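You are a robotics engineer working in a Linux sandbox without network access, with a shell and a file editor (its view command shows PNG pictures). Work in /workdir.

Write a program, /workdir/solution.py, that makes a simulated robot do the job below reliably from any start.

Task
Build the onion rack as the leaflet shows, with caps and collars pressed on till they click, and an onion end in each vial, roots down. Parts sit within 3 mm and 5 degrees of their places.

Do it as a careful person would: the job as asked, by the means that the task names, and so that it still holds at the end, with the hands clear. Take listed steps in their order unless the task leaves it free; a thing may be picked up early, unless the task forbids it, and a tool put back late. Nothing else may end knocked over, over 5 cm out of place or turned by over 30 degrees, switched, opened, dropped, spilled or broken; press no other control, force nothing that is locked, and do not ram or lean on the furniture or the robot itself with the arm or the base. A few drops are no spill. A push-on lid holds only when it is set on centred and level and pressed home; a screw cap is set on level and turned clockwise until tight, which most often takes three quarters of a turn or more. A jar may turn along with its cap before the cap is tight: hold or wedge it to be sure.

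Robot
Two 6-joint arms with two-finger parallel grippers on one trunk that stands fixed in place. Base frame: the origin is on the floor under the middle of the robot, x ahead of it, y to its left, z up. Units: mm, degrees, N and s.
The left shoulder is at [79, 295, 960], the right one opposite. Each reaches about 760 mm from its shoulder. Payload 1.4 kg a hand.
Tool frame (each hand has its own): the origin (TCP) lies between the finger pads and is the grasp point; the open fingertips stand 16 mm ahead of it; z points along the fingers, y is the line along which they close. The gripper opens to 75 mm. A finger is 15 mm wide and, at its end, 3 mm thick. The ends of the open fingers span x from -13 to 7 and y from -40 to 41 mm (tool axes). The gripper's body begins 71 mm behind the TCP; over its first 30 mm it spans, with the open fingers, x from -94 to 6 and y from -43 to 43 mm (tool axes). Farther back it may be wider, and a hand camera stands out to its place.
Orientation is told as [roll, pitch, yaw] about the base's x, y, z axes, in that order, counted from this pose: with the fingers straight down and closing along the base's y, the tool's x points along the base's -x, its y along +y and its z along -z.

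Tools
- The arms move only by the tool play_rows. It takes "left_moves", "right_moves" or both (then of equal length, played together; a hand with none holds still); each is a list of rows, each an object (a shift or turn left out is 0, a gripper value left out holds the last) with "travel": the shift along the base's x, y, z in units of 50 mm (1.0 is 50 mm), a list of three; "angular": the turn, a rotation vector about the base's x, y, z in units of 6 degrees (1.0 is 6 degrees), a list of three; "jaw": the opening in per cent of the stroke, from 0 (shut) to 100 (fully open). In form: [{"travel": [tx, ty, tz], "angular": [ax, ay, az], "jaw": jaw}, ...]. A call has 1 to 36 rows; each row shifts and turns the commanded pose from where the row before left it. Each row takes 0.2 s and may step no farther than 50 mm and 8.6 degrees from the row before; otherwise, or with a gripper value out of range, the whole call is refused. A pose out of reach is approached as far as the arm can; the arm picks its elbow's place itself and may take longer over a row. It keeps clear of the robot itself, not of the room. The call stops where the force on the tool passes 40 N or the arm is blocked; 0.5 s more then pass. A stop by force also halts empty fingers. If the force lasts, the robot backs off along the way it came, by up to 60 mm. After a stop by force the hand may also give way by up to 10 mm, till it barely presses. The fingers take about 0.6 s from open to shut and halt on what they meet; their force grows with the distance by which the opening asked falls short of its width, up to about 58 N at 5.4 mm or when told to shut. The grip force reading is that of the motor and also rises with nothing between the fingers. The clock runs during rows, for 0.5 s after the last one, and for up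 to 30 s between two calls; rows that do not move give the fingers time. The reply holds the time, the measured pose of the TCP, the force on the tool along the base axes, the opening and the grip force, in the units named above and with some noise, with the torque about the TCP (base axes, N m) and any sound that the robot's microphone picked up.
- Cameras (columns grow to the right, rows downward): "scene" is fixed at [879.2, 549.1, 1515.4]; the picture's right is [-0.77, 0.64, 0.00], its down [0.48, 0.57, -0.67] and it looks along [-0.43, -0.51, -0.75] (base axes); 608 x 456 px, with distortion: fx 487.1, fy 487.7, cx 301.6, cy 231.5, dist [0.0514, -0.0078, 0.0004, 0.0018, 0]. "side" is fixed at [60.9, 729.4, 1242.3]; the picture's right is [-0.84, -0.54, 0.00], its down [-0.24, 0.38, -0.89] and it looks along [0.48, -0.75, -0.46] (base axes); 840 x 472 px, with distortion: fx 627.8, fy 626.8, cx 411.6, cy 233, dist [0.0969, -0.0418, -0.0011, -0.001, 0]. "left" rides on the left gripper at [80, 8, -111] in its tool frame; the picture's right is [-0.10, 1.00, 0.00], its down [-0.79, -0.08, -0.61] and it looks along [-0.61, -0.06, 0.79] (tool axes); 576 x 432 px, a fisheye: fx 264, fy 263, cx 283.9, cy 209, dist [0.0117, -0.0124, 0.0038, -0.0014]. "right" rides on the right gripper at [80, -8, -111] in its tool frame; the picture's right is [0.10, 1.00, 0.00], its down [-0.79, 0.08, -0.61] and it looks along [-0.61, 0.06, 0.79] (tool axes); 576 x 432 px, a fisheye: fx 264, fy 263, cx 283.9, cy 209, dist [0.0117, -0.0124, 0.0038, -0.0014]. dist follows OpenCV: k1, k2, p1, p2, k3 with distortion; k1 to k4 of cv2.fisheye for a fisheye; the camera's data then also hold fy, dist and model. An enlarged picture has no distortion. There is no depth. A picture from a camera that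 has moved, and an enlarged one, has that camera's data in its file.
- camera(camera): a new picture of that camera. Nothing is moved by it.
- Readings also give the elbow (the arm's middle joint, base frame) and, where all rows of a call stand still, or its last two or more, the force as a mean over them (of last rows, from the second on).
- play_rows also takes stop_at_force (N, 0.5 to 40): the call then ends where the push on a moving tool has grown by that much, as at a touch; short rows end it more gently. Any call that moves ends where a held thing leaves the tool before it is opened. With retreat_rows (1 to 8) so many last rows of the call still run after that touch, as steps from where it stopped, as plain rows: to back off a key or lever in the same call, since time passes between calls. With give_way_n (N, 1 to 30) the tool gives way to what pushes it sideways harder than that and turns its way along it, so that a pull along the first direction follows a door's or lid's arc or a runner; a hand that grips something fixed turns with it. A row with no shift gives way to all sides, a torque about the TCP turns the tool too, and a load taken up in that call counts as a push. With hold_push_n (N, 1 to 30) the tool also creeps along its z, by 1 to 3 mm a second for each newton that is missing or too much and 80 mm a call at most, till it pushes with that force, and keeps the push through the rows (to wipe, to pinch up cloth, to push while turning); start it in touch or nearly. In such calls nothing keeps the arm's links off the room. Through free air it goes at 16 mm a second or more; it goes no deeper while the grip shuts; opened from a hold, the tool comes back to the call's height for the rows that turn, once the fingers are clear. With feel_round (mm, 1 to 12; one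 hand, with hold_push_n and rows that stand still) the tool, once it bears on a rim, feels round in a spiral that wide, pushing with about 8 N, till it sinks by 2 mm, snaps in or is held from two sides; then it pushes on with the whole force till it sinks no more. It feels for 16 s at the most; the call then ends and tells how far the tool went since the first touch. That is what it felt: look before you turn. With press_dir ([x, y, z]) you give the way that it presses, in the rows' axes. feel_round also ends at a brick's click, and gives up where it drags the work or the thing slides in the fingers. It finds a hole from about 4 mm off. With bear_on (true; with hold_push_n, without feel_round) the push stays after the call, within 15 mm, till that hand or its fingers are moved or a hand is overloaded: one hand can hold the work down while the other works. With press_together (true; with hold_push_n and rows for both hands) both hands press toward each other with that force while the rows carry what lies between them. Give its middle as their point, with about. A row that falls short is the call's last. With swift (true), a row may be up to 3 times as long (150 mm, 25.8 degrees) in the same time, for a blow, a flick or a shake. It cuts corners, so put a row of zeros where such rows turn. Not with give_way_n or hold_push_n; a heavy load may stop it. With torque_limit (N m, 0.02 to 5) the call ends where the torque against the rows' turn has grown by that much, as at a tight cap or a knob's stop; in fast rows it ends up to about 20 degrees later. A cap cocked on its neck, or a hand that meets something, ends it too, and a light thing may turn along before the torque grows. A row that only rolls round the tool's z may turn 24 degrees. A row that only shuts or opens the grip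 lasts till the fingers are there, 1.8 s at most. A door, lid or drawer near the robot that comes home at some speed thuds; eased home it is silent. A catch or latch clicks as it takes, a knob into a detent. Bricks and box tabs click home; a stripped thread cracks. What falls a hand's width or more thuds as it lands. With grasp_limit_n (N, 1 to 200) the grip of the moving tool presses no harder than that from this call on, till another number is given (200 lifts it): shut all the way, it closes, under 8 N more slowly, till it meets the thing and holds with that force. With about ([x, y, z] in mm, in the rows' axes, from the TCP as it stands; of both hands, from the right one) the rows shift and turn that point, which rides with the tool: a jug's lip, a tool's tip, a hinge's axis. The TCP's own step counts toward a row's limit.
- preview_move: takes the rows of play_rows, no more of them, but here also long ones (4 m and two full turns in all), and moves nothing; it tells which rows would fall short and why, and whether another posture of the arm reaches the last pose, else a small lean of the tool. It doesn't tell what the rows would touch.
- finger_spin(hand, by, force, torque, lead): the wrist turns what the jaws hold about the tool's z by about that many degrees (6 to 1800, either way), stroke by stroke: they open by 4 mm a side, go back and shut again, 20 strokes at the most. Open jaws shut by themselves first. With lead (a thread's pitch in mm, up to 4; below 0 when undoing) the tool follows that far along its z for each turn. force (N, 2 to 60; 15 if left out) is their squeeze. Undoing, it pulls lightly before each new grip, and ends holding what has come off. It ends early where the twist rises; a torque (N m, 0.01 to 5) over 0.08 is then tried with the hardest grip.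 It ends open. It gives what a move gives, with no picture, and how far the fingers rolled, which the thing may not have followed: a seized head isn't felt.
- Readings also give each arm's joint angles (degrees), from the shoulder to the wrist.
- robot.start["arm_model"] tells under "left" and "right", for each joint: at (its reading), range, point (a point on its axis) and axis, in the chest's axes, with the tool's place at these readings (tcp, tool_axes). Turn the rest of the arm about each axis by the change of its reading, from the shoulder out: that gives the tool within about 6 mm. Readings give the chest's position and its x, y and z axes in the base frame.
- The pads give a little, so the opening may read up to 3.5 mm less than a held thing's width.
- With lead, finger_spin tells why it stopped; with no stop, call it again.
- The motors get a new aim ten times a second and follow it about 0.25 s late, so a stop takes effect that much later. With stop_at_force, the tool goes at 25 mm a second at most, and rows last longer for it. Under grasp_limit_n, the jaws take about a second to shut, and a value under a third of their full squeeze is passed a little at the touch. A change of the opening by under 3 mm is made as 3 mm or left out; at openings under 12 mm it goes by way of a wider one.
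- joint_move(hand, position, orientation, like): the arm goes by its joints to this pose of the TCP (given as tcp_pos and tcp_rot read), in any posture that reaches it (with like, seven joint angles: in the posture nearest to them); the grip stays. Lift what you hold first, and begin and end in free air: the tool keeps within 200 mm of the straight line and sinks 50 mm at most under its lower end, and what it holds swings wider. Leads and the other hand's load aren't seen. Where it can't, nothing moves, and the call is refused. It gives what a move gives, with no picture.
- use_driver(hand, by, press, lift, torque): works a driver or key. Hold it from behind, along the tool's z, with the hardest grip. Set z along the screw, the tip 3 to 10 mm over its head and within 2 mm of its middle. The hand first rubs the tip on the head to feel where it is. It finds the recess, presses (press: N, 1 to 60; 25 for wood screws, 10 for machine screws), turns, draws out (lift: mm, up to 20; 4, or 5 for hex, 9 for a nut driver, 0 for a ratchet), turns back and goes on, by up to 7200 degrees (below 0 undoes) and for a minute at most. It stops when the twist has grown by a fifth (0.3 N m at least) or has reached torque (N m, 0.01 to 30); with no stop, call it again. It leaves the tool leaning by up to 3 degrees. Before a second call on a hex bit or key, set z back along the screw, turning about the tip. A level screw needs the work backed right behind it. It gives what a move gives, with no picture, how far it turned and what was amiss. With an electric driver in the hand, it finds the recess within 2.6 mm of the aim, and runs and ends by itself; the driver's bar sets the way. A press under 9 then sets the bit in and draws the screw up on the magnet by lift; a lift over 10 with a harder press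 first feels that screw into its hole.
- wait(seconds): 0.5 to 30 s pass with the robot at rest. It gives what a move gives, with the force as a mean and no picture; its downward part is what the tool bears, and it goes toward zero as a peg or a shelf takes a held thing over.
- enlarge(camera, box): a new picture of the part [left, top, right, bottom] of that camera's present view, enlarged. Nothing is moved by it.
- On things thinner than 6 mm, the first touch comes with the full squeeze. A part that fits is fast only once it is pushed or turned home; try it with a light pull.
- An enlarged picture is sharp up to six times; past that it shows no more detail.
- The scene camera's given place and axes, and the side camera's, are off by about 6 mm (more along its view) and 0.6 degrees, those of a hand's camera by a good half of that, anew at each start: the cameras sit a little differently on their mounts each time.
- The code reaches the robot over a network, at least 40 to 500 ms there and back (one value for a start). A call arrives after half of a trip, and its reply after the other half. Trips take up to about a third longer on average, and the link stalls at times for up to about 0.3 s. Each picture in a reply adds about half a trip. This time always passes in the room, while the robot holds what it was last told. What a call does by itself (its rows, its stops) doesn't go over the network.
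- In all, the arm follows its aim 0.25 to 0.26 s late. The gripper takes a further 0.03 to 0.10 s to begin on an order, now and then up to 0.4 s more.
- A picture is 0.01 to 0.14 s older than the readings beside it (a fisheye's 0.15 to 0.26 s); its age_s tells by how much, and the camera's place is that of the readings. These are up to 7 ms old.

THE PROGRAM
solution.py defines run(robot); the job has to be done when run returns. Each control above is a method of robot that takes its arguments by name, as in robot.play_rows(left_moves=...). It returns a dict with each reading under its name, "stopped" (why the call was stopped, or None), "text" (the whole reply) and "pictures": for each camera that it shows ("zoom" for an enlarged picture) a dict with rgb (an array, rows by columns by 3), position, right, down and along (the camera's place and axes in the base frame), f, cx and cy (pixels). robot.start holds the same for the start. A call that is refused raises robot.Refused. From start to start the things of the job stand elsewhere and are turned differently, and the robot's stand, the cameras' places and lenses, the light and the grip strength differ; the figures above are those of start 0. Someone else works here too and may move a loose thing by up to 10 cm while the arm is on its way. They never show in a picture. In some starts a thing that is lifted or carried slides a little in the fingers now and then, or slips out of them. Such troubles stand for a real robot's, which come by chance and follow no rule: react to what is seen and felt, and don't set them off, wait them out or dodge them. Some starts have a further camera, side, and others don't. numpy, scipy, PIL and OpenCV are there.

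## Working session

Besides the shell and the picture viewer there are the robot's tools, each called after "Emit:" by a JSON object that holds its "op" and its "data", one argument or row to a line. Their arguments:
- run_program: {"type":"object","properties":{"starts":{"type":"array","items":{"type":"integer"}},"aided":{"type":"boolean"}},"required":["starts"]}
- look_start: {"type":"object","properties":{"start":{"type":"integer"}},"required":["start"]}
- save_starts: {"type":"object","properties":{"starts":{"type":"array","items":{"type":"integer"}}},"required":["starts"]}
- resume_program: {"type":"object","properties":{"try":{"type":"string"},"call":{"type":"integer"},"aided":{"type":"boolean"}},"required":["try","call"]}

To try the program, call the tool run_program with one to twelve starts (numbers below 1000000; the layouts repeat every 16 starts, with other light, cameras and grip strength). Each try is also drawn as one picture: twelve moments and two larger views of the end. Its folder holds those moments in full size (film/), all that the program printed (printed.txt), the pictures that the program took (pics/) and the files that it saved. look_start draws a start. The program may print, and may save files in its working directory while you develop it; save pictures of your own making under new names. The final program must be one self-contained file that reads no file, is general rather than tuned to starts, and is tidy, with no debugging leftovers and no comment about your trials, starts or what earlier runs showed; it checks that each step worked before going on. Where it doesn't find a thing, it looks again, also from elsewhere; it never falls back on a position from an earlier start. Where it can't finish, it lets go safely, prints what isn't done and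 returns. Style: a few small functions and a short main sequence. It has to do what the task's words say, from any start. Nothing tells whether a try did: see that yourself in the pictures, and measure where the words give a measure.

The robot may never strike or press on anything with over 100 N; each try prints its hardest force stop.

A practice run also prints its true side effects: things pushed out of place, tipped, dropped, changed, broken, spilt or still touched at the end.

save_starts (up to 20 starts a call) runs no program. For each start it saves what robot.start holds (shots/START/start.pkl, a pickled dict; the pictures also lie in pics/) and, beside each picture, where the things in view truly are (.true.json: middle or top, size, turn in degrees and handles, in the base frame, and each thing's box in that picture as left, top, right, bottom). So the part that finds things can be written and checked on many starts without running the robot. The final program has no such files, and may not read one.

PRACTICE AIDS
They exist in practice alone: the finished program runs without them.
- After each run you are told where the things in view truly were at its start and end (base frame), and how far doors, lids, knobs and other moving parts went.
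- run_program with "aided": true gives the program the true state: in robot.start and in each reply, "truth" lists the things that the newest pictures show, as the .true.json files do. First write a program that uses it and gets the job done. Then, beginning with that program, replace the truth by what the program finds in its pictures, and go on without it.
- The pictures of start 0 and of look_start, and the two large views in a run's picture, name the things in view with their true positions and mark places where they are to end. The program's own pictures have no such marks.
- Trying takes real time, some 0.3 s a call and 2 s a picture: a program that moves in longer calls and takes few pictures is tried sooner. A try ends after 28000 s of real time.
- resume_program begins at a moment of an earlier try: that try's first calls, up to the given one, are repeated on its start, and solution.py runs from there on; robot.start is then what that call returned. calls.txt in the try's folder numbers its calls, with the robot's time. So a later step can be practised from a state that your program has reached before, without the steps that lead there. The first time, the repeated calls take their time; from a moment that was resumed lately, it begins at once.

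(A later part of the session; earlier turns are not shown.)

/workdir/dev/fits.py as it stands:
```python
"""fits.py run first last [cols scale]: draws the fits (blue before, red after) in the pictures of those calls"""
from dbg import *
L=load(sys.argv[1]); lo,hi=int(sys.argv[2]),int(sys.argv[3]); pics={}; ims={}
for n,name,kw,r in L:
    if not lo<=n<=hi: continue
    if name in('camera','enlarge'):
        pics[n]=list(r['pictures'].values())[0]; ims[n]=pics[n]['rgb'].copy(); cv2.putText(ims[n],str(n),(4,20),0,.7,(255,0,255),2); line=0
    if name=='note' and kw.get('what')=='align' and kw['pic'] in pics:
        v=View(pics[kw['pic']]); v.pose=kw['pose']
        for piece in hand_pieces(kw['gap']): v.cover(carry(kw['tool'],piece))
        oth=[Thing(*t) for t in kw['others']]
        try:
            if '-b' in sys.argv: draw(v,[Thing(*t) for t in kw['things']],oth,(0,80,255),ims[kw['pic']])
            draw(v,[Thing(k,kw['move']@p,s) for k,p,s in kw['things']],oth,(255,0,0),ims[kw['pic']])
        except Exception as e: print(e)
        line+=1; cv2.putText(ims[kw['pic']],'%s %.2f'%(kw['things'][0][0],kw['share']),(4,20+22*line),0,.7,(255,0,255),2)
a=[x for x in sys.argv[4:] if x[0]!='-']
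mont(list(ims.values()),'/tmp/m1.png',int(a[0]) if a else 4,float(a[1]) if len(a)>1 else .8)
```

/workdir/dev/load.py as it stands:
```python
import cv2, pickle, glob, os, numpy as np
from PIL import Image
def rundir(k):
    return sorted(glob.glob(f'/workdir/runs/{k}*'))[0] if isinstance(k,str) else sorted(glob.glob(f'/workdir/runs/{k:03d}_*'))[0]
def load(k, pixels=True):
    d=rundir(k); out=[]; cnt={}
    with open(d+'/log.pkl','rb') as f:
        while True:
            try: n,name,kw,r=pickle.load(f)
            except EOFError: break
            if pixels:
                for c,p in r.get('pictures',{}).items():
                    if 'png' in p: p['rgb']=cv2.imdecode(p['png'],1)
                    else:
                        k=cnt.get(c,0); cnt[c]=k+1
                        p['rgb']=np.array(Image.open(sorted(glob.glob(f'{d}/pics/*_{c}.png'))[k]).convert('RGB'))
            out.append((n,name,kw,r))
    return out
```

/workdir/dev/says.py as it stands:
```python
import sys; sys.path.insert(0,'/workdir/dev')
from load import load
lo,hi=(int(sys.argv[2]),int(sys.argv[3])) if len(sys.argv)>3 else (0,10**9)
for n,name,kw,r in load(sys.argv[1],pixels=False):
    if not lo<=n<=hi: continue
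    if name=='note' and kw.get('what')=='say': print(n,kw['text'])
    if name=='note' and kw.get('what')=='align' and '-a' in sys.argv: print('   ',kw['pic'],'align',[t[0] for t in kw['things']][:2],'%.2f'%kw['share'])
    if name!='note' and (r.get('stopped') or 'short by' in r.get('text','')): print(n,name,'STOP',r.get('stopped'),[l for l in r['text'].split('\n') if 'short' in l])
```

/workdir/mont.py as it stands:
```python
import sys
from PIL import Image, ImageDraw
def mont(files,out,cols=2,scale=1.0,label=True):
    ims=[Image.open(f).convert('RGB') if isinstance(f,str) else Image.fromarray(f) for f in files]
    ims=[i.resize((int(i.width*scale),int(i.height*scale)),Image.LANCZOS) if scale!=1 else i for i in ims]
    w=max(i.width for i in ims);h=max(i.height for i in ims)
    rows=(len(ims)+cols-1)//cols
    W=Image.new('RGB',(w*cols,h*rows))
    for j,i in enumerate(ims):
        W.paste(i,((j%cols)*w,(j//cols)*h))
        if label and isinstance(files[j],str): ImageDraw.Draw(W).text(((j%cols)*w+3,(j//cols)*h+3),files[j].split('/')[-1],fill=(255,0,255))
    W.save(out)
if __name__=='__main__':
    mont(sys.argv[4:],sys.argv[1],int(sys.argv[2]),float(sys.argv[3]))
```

```bash
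cd /workdir/dev && ls -l --time-style=full-iso ../runs/012_start*/ | head -40; head -5 ../runs/012_start22/calls.txt; python3 says.py 012_start17 | grep -v '^\S*   load' | cut -c1-170 | head -100
```

```text
../runs/012_start17/:
total 24232
-rw-r--r-- 1 agent agent     6890 1970-01-01 00:00:00.000000000 +0000 calls.txt
drwxr-xr-x 2 agent agent     4096 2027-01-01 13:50:39.842245889 +0000 film
-rw-r--r-- 1 agent agent  1383881 1970-01-01 00:00:00.000000000 +0000 film.png
-rw-r--r-- 1 agent agent 23357323 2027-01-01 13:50:15.446779735 +0000 log.pkl
drwxr-xr-x 2 agent agent     4096 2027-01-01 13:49:48.117052077 +0000 pics
-rw-r--r-- 1 agent agent        0 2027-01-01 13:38:06.092737101 +0000 printed.txt
-rw-r--r-- 1 agent agent    46796 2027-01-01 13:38:05.566253904 +0000 solution.py

../runs/012_start22/:
total 26256
-rw-r--r-- 1 agent agent     6886 1970-01-01 00:00:00.000000000 +0000 calls.txt
drwxr-xr-x 2 agent agent     4096 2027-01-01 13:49:05.750241921 +0000 film
-rw-r--r-- 1 agent agent  1427573 1970-01-01 00:00:00.000000000 +0000 film.png
-rw-r--r-- 1 agent agent 25383032 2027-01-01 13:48:47.574745774 +0000 log.pkl
drwxr-xr-x 2 agent agent     4096 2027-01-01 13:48:26.042436363 +0000 pics
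-rw-r--r-- 1 agent agent        0 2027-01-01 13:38:06.598063112 +0000 printed.txt
-rw-r--r-- 1 agent agent    46796 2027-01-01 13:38:06.081841933 +0000 solution.py
1 3.1 s play_rows
2 6.4 s play_rows
3 10.2 s play_rows
4 10.4 s enlarge
5 10.6 s camera
46 stiff 45
47 3 True dq [ 0.   1.6  0.4  1.9 -0.  -0. ] dp [-1.7  0.5  2.   0.1  0.2 -0.1] F [-1.9, 1.6, 8.8]
48 8 True dq [ 0.   3.1  1.4  6.1 -0.2  0. ] dp [-2.8  1.   0.6  0.1  0.4 -0.1] F [-4.0, 1.8, 11.8]
49 15 True dq [ 0.   5.3  3.1 11.2 -0.5  0.2] dp [-5.   2.1 -2.   0.4  1.2 -0.1] F [-2.8, 1.6, 19.1]
50 22 True dq [ 0.   7.1  4.  17.1 -0.6  0.2] dp [-9.6  4.8 -8.9  0.9  2.1 -0.2] F [-1.4, 1.6, 22.3]
51 play_rows STOP stopped in row 6 (left hand): the arm was blocked (hand on something outside); the commanded pose is now the measured one []
51 30 False dq [0. 0. 0. 0. 0. 0.] dp [ 1.7 -2.1  4.8 -1.3 -1.5  0. ] F [-3.0, 2.6, 3.7]
54 move right 0.023432850296736966 pitch 15.0
67 gap 10.6 load [ 0.3  0.6 -0.3 -0.   0.1  0. ]
74 trial 0 [0.1 2.3 0. ] [-0.7  0.7  0. ] slip
79   [ 0.3 -2.7 10.7 -4.5 -3.7  0.1] [-0.7  0.6 10.6 -4.1 -3.6 -0. ] [-1.4  0.8  8.6 -0.2  0.2  0.2] [-0.6 -1.3 -0.6 -0.4  0.1  0.2]
79   -> True
82 trial 1 [-1.8  2.2  0. ] [-0.7  0.7  0. ] wiggle
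88   [-5.4 -1.7 11.1 -0.4  0.9 -0. ] [-2.   1.1 10.5 -0.1  0.2  0.1]
88   -> False
91 trial 2 [-0.9 -0.4  0. ] [ 0.7  0.7 -0. ] slip
97   [-5.5 -1.4 13.1 -3.9  5.   0. ] [ 1.9  2.2 11.5 -3.6  4.4 -0.2] [ 2.1  2.3  7.5  0.2 -0.1  0. ] [-0.3 -0.1 -1.8 -0.   0.2  0.2]
97   -> True
100 trial 3 [ 1.6 -0.5  0. ] [ 0.7  0.7 -0. ] wiggle
104   [-8.2  3.9 10.6  1.   1.6  0.1] [-3.2  6.7 10.1  1.3  0.6  0.4]
104   -> False
107 trial 4 [ 0.2 -2.4  0. ] [ 0.7 -0.7 -0. ] slip
113   [-4.1  1.1 12.2  4.2  4.4 -0.2] [ 1.9 -0.7 12.   4.   3.7 -0. ] [ 2.2 -0.9  7.3  0.3 -0.1 -0.2] [-0.3  1.6 -2.   0.5  0.   0. ]
113   -> True
116 trial 5 [1.3 0.2 0. ] [ 0.7 -0.7 -0. ] wiggle
120   [-6.7 -2.7  6.5 -0.6  1.   0.5] [-3.6 -0.6 -1.2 -0.2  0.3  0.4]
120   -> True
123 trial 6 [-0.9  1.4  0. ] [-0.7 -0.7  0. ] slip
129   [-0.9 -0.3 12.5  3.7 -3.7 -0.2] [-3.4 -4.3 11.9  3.1 -3.8  0. ] [-3.9 -3.8  8.  -0.3  0.8 -0.2] [-1.6 -2.4 -1.1 -0.2  0.6 -0.1]
129   -> True
132 trial 7 [-1.  -0.2  0. ] [-0.7 -0.7 -0. ] wiggle
138   [-5.6  4.  12.3  0.9  0.9  0.3] [-1.4  6.7 11.7  1.2  0.1  0.5]
138   -> False
141 trial 8 [-1.8 -0.5  0. ] [-0.7  0.7  0. ] slip
146   [ 0.3 -2.9 13.1 -4.4 -3.8  0.1] [-1.   2.5 12.5 -3.8 -3.8  0. ] [-1.9  2.1  7.3  0.1 -0.   0.2] [-0.4 -0.5 -1.  -0.3  0.1  0. ]
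146   -> True
149 trial 9 [-1.5 -1.2  0. ] [-0.7  0.7  0. ] wiggle
154   [-6.6 -2.2 10.3 -0.3  1.1 -0.2] [-2.9 -0.6 -0.1 -0.   0.4 -0.3]
154   -> True
157 trial 10 [ 1.3 -1.1  0. ] [0.7 0.7 0. ] slip
166   [-3.3 -2.9 14.1 -4.   4.4 -0.1] [28.4 17.9 14.  -0.5 -0.4 -0.3] [25.1 15.2 15.4  2.7 -4.  -0. ] [23.7 14.1 13.1  2.6 -4.   0.1]
166   -> False
169 trial 11 [-0.1  2.4  0. ] [0.7 0.7 0. ] wiggle
173   [-8.4 -4.6  7.4 -0.7  1.4  0.1] [-4.9 -2.3 -0.5 -0.4  0.6  0.2]
173   -> True
176 trial 12 [0. 0. 0.] [ 0.7 -0.7  0. ] slip
181   [-6.   0.  12.1  3.9  4.6 -0.3] [-3.8 -3.4 10.8  3.4  4.4  0.1] [-3.4 -3.4  6.8 -0.2  0.7 -0.2] [-4.6 -1.2 -0.3 -0.1  0.7 -0. ]
181   -> True
185 move left 2.8591937948745714 pitch 50.16373617958459
199 gap 10.4 load [ 3.7  1.2  0.9 -0.1  0.2  0. ]
206 trial 0 [ 0.2 -1.1  0. ] [-0.7  0.7 -0. ] slip
213   [-0.6  0.4  6.4 -3.6 -3.   0.2] [-2.6  3.5  3.6 -3.5 -2.7  0.6] [-4.4  4.5 -0.5  0.9  1.6  0.7] [-0.3 -0.  -1.5  0.3  0.8  0.2]
213   -> True
216 trial 1 [-1.7  2.3  0. ] [-0.7  0.7 -0. ] wiggle
220   [-16.4 -18.2  13.8  -2.7   1.9  -3.3] [ -2.5 -15.5  12.2  -2.9  -0.3  -1.7]
220   -> False
223 trial 2 [ 0.1 -1.9  0. ] [ 0.7  0.7 -0. ] slip
229   [-5.4  0.2 12.3 -3.4  5.2  0.3] [ 3.3  1.8 10.5 -3.3  4.1  1.2] [3.9 2.7 7.3 0.6 0.2 1.8] [ 0.5  0.1 -1.1  0.3  0.3  1.3]
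229   -> True
232 trial 3 [0.6 1.4 0. ] [ 0.7  0.7 -0. ] wiggle
238   [-15.2 -19.5  13.7  -2.7   2.1  -3. ] [  1.  -17.1  12.   -3.   -0.7  -1.4]
238   -> False
241 trial 4 [0.6 2.1 0. ] [ 0.7 -0.7  0. ] slip
250   [-2.9  4.6 12.6  4.7  4.3  0.3] [ 6.5 -6.3 16.2  3.5  2.5 -0.6] [ 4.6 -3.1 14.  -0.5 -1.  -0.7] [ 5.9 -4.  12.1 -1.3 -1.3 -0.3]
250   -> False
253 trial 5 [-2.3  0.1  0. ] [ 0.7 -0.7  0. ] wiggle
259   [-12.9 -17.5  13.9  -2.5   1.5  -2.9] [  3.3 -16.2  12.7  -2.8  -1.1  -1.4]
259   -> False
262 trial 6 [-0.2 -2.2  0. ] [-0.7 -0.7  0. ] slip
270   [ 1.   3.7 12.1  4.3 -3.8  0.3] [-0.6 -1.2 11.9  3.9 -4.  -0.1] [-1.  -3.5  7.7  0.  -0.1 -1.2] [ 0.7  0.  -1.   0.1 -0.3 -0.6]
270   -> True
273 trial 7 [0.7 1.8 0. ] [-0.7 -0.7  0. ] wiggle
277   [-3.7 -7.9 13.5 -1.4  0.3 -1.1] [ 1.3 -4.8  1.4 -1.  -0.4 -0.3]
277   -> True
280 trial 8 [ 0.5 -1.2  0. ] [-0.7  0.7 -0. ] slip
286   [-0.7  0.5  6.1 -3.8 -3.2  0.4] [-1.9  2.6  3.5 -3.7 -3.   0.5] [-3.   3.4  0.8  0.7  1.2  0.6] [ 0.   0.9 -0.7  0.3  0.4  0.4]
286   -> True
289 trial 9 [1.7 0.  0. ] [-0.7  0.7 -0. ] wiggle
295   [-5.  -0.6  5.8  0.2  1.2 -0.2] [-1.1 -0.8 -1.2  0.1  0.6 -0. ]
295   -> True
298 trial 10 [0.1 1.3 0. ] [0.7 0.7 0. ] slip
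304   [-5.8 -1.4 13.6 -3.7  5.   0.3] [ 3.2  0.3 11.7 -3.8  3.6  0.6] [ 4.1  1.4  9.1  0.4 -0.4  1.4] [ 0.8 -2.1 -0.7 -0.1 -0.3  0.9]
304   -> True
307 trial 11 [-1.8  1.6  0. ] [0.7 0.7 0. ] wiggle
312   [-3.8 -5.8 13.8 -0.9  0.6 -1.1] [ 7.6 -6.2  9.7 -1.3 -1.4 -0.5]
312   -> False
315 trial 12 [0. 0. 0.] [ 0.7 -0.7  0. ] slip
322   [-4.7  4.6 12.5  4.8  4.5  0.1] [ 3.5 -4.2 16.2  3.8  2.9 -0.4] [ 1.  -2.4 13.7 -0.1 -0.3 -0.5] [ 6.4 -7.  11.7 -1.8 -1.5 -0.1]
322   -> False
```

```bash
cd /workdir/dev && python3 - <<'EOF'
from dbg import *
L=load('012_start22',False)
for n,name,kw,r in L:
    if name=='enlarge' and n>196 and n<245: print(n,[t for t in r['truth'] if 'post' in t['name'] and 'square' in t['name']])
EOF
python3 fits.py 012_start22 197 290 6 0.55
```

```text
199 [{'name': 'square post', 'centre': [435.0, 88.0, 830.0], 'size': [26.0, 26.0, 80.0], 'yaw': 9.0, 'tilt': 1, 'foot_top_z': [790.0, 871.0]}, {'name': 'square post', 'centre': [468.0, -173.0, 794.0], 'size': [26.0, 26.0, 80.0], 'yaw': -173.0, 'tilt': 0, 'foot_top_z': [754.0, 834.0]}]
204 [{'name': 'square post', 'centre': [434.0, 89.0, 812.0], 'size': [26.0, 26.0, 80.0], 'yaw': 7.0, 'tilt': 0, 'foot_top_z': [772.0, 853.0]}, {'name': 'square post', 'centre': [468.0, -173.0, 794.0], 'size': [26.0, 26.0, 80.0], 'yaw': -173.0, 'tilt': 0, 'foot_top_z': [754.0, 834.0]}]
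217 [{'name': 'square post', 'centre': [433.0, 90.0, 805.0], 'size': [26.0, 26.0, 80.0], 'yaw': 6.0, 'tilt': 3, 'foot_top_z': [764.0, 846.0]}, {'name': 'square post', 'centre': [468.0, -173.0, 794.0], 'size': [26.0, 26.0, 80.0], 'yaw': -173.0, 'tilt': 0, 'foot_top_z': [754.0, 834.0]}]
224 [{'name': 'square post', 'centre': [431.0, 90.0, 816.0], 'size': [26.0, 26.0, 80.0], 'yaw': 6.0, 'tilt': 4, 'foot_top_z': [775.0, 857.0]}, {'name': 'square post', 'centre': [468.0, -173.0, 794.0], 'size': [26.0, 26.0, 80.0], 'yaw': -173.0, 'tilt': 0, 'foot_top_z': [754.0, 834.0]}]
234 [{'name': 'square post', 'centre': [432.0, 84.0, 811.0], 'size': [26.0, 26.0, 80.0], 'yaw': 6.0, 'tilt': 4, 'foot_top_z': [770.0, 852.0]}, {'name': 'square post', 'centre': [468.0, -173.0, 794.0], 'size': [26.0, 26.0, 80.0], 'yaw': -173.0, 'tilt': 0, 'foot_top_z': [754.0, 834.0]}]
242 [{'name': 'square post', 'centre': [433.0, 74.0, 814.0], 'size': [26.0, 26.0, 80.0], 'yaw': 4.0, 'tilt': 7, 'foot_top_z': [773.0, 856.0]}, {'name': 'square post', 'centre': [468.0, -173.0, 794.0], 'size': [26.0, 26.0, 80.0], 'yaw': -173.0, 'tilt': 0, 'foot_top_z': [754.0, 834.0]}]
```

View /tmp/m1.png

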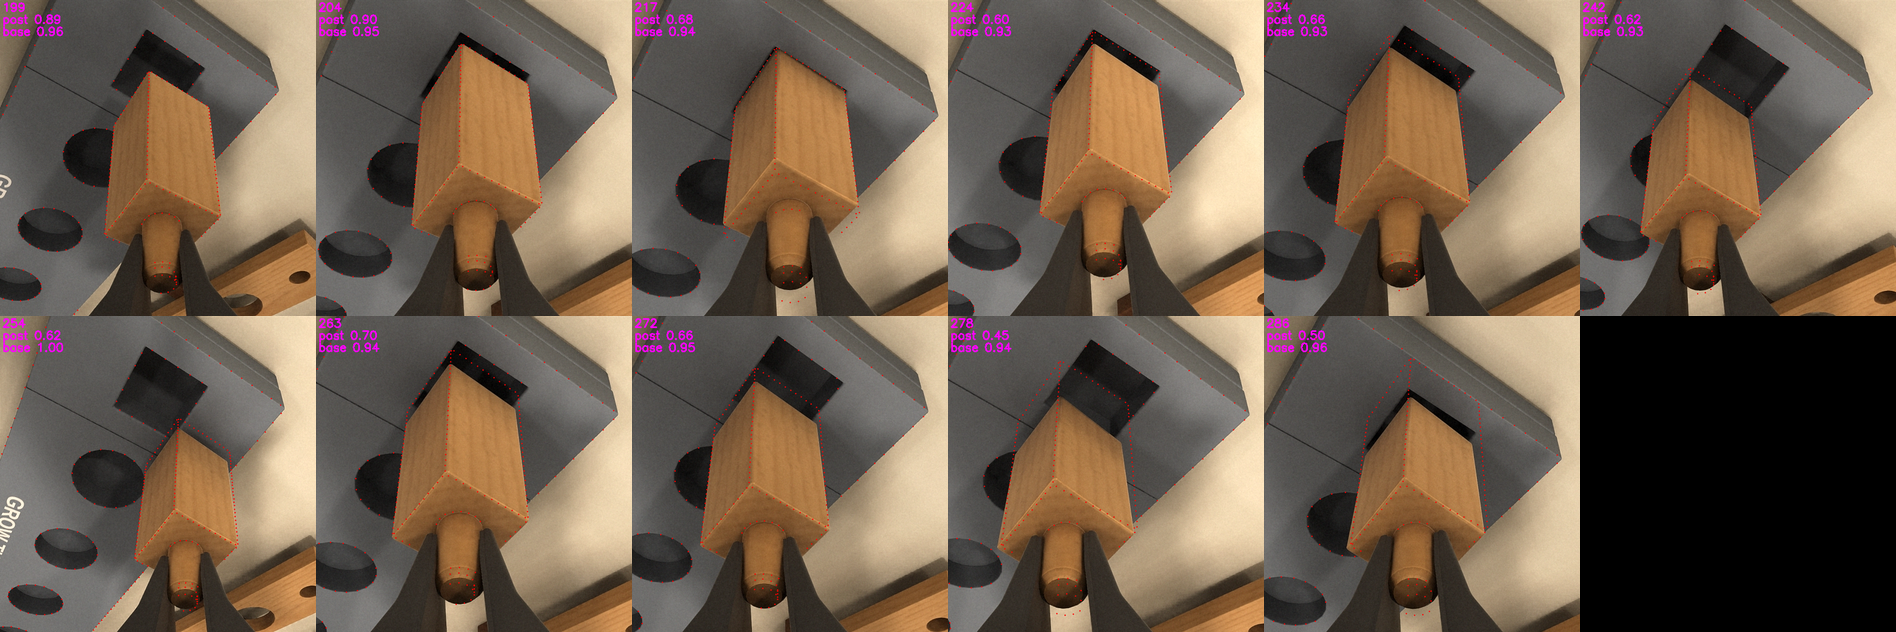

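```bash
cd /workdir/dev && python3 - <<'EOF'
from dbg import *
L=load('012_start17',False)
for n,name,kw,r in L:
    if name in('enlarge','camera') and n>30 and n<210: print(n,[(t['centre'],t.get('tilt')) for t in r['truth'] if 'growing' in t['name'] and t['centre'][0]>440])
    if name=='play_rows' and 182<n<205: print(n,len(kw.get('left_moves',[])),r['left_tcp_pos'],r['left_tcp_rot'],[l for l in r['text'].split('\n') if 'sound' in l or 'hear' in l])
print(L[-5][3]['text'])
EOF
```

```text
31 [([465.0, 192.0, 784.0], 0)]
33 [([465.0, 192.0, 784.0], 0)]
35 [([465.0, 192.0, 784.0], 0)]
37 [([465.0, 192.0, 784.0], 0)]
39 [([465.0, 192.0, 784.0], 0)]
41 [([465.0, 192.0, 784.0], 0)]
57 [([465.0, 249.0, 756.0], 90)]
62 [([465.0, 249.0, 756.0], 90)]
69 [([465.0, 249.0, 756.0], 90)]
74 [([465.0, 249.0, 756.0], 90)]
82 [([465.0, 249.0, 756.0], 90)]
91 [([465.0, 249.0, 756.0], 90)]
100 [([465.0, 249.0, 756.0], 90)]
107 [([465.0, 249.0, 756.0], 90)]
116 [([465.0, 249.0, 756.0], 90)]
123 [([465.0, 249.0, 756.0], 90)]
132 [([465.0, 249.0, 756.0], 90)]
141 [([465.0, 249.0, 756.0], 90)]
149 [([465.0, 249.0, 756.0], 90)]
157 [([465.0, 249.0, 756.0], 90)]
169 [([465.0, 249.0, 756.0], 90)]
176 [([465.0, 249.0, 756.0], 90)]
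183 0 [273.9, 416.2, 988.6] [2.9, -2.5, -2.3] []
184 0 [273.9, 416.2, 988.6] [2.9, -2.5, -2.3] []
185 0 [273.9, 416.2, 988.6] [2.9, -2.5, -2.3] []
186 1 [274.0, 416.0, 988.6] [2.9, -2.5, -2.4] []
187 23 [731.5, 233.3, 883.1] [-0.1, -52.5, 7.5] []
188 [([465.0, 249.0, 756.0], 90)]
189 9 [726.0, 234.1, 841.6] [3.2, -50.9, 4.0] []
190 3 [728.6, 232.4, 844.1] [3.5, -51.8, 3.9] []
191 3 [728.8, 234.9, 840.4] [3.4, -51.4, 3.7] []
192 3 [727.9, 237.5, 839.7] [3.0, -51.0, 4.3] []
193 [([465.0, 249.0, 756.0], 90)]
194 5 [728.1, 234.5, 824.4] [3.0, -51.5, 4.4] []
195 3 [729.7, 234.4, 823.7] [3.1, -52.1, 4.5] []
196 3 [727.9, 234.1, 818.3] [3.1, -51.5, 4.3] []
197 3 [729.7, 232.8, 824.9] [3.0, -51.8, 4.2] []
198 6 [729.7, 232.4, 824.8] [2.8, -51.7, 4.2] []
199 8 [726.3, 232.5, 840.8] [3.3, -50.4, 3.8] []
200 20 [427.3, 30.1, 871.7] [9.4, -51.0, -61.0] []
201 [([465.0, 249.0, 756.0], 90)]
202 5 [427.3, 40.5, 854.2] [3.5, -50.9, -57.1] []
203 3 [427.7, 39.2, 856.1] [3.2, -51.4, -56.9] []
204 [([465.0, 249.0, 756.0], 90)]Traceback (most recent call last):
  File "<stdin>", line 6, in <module>
KeyError: 'text'
```

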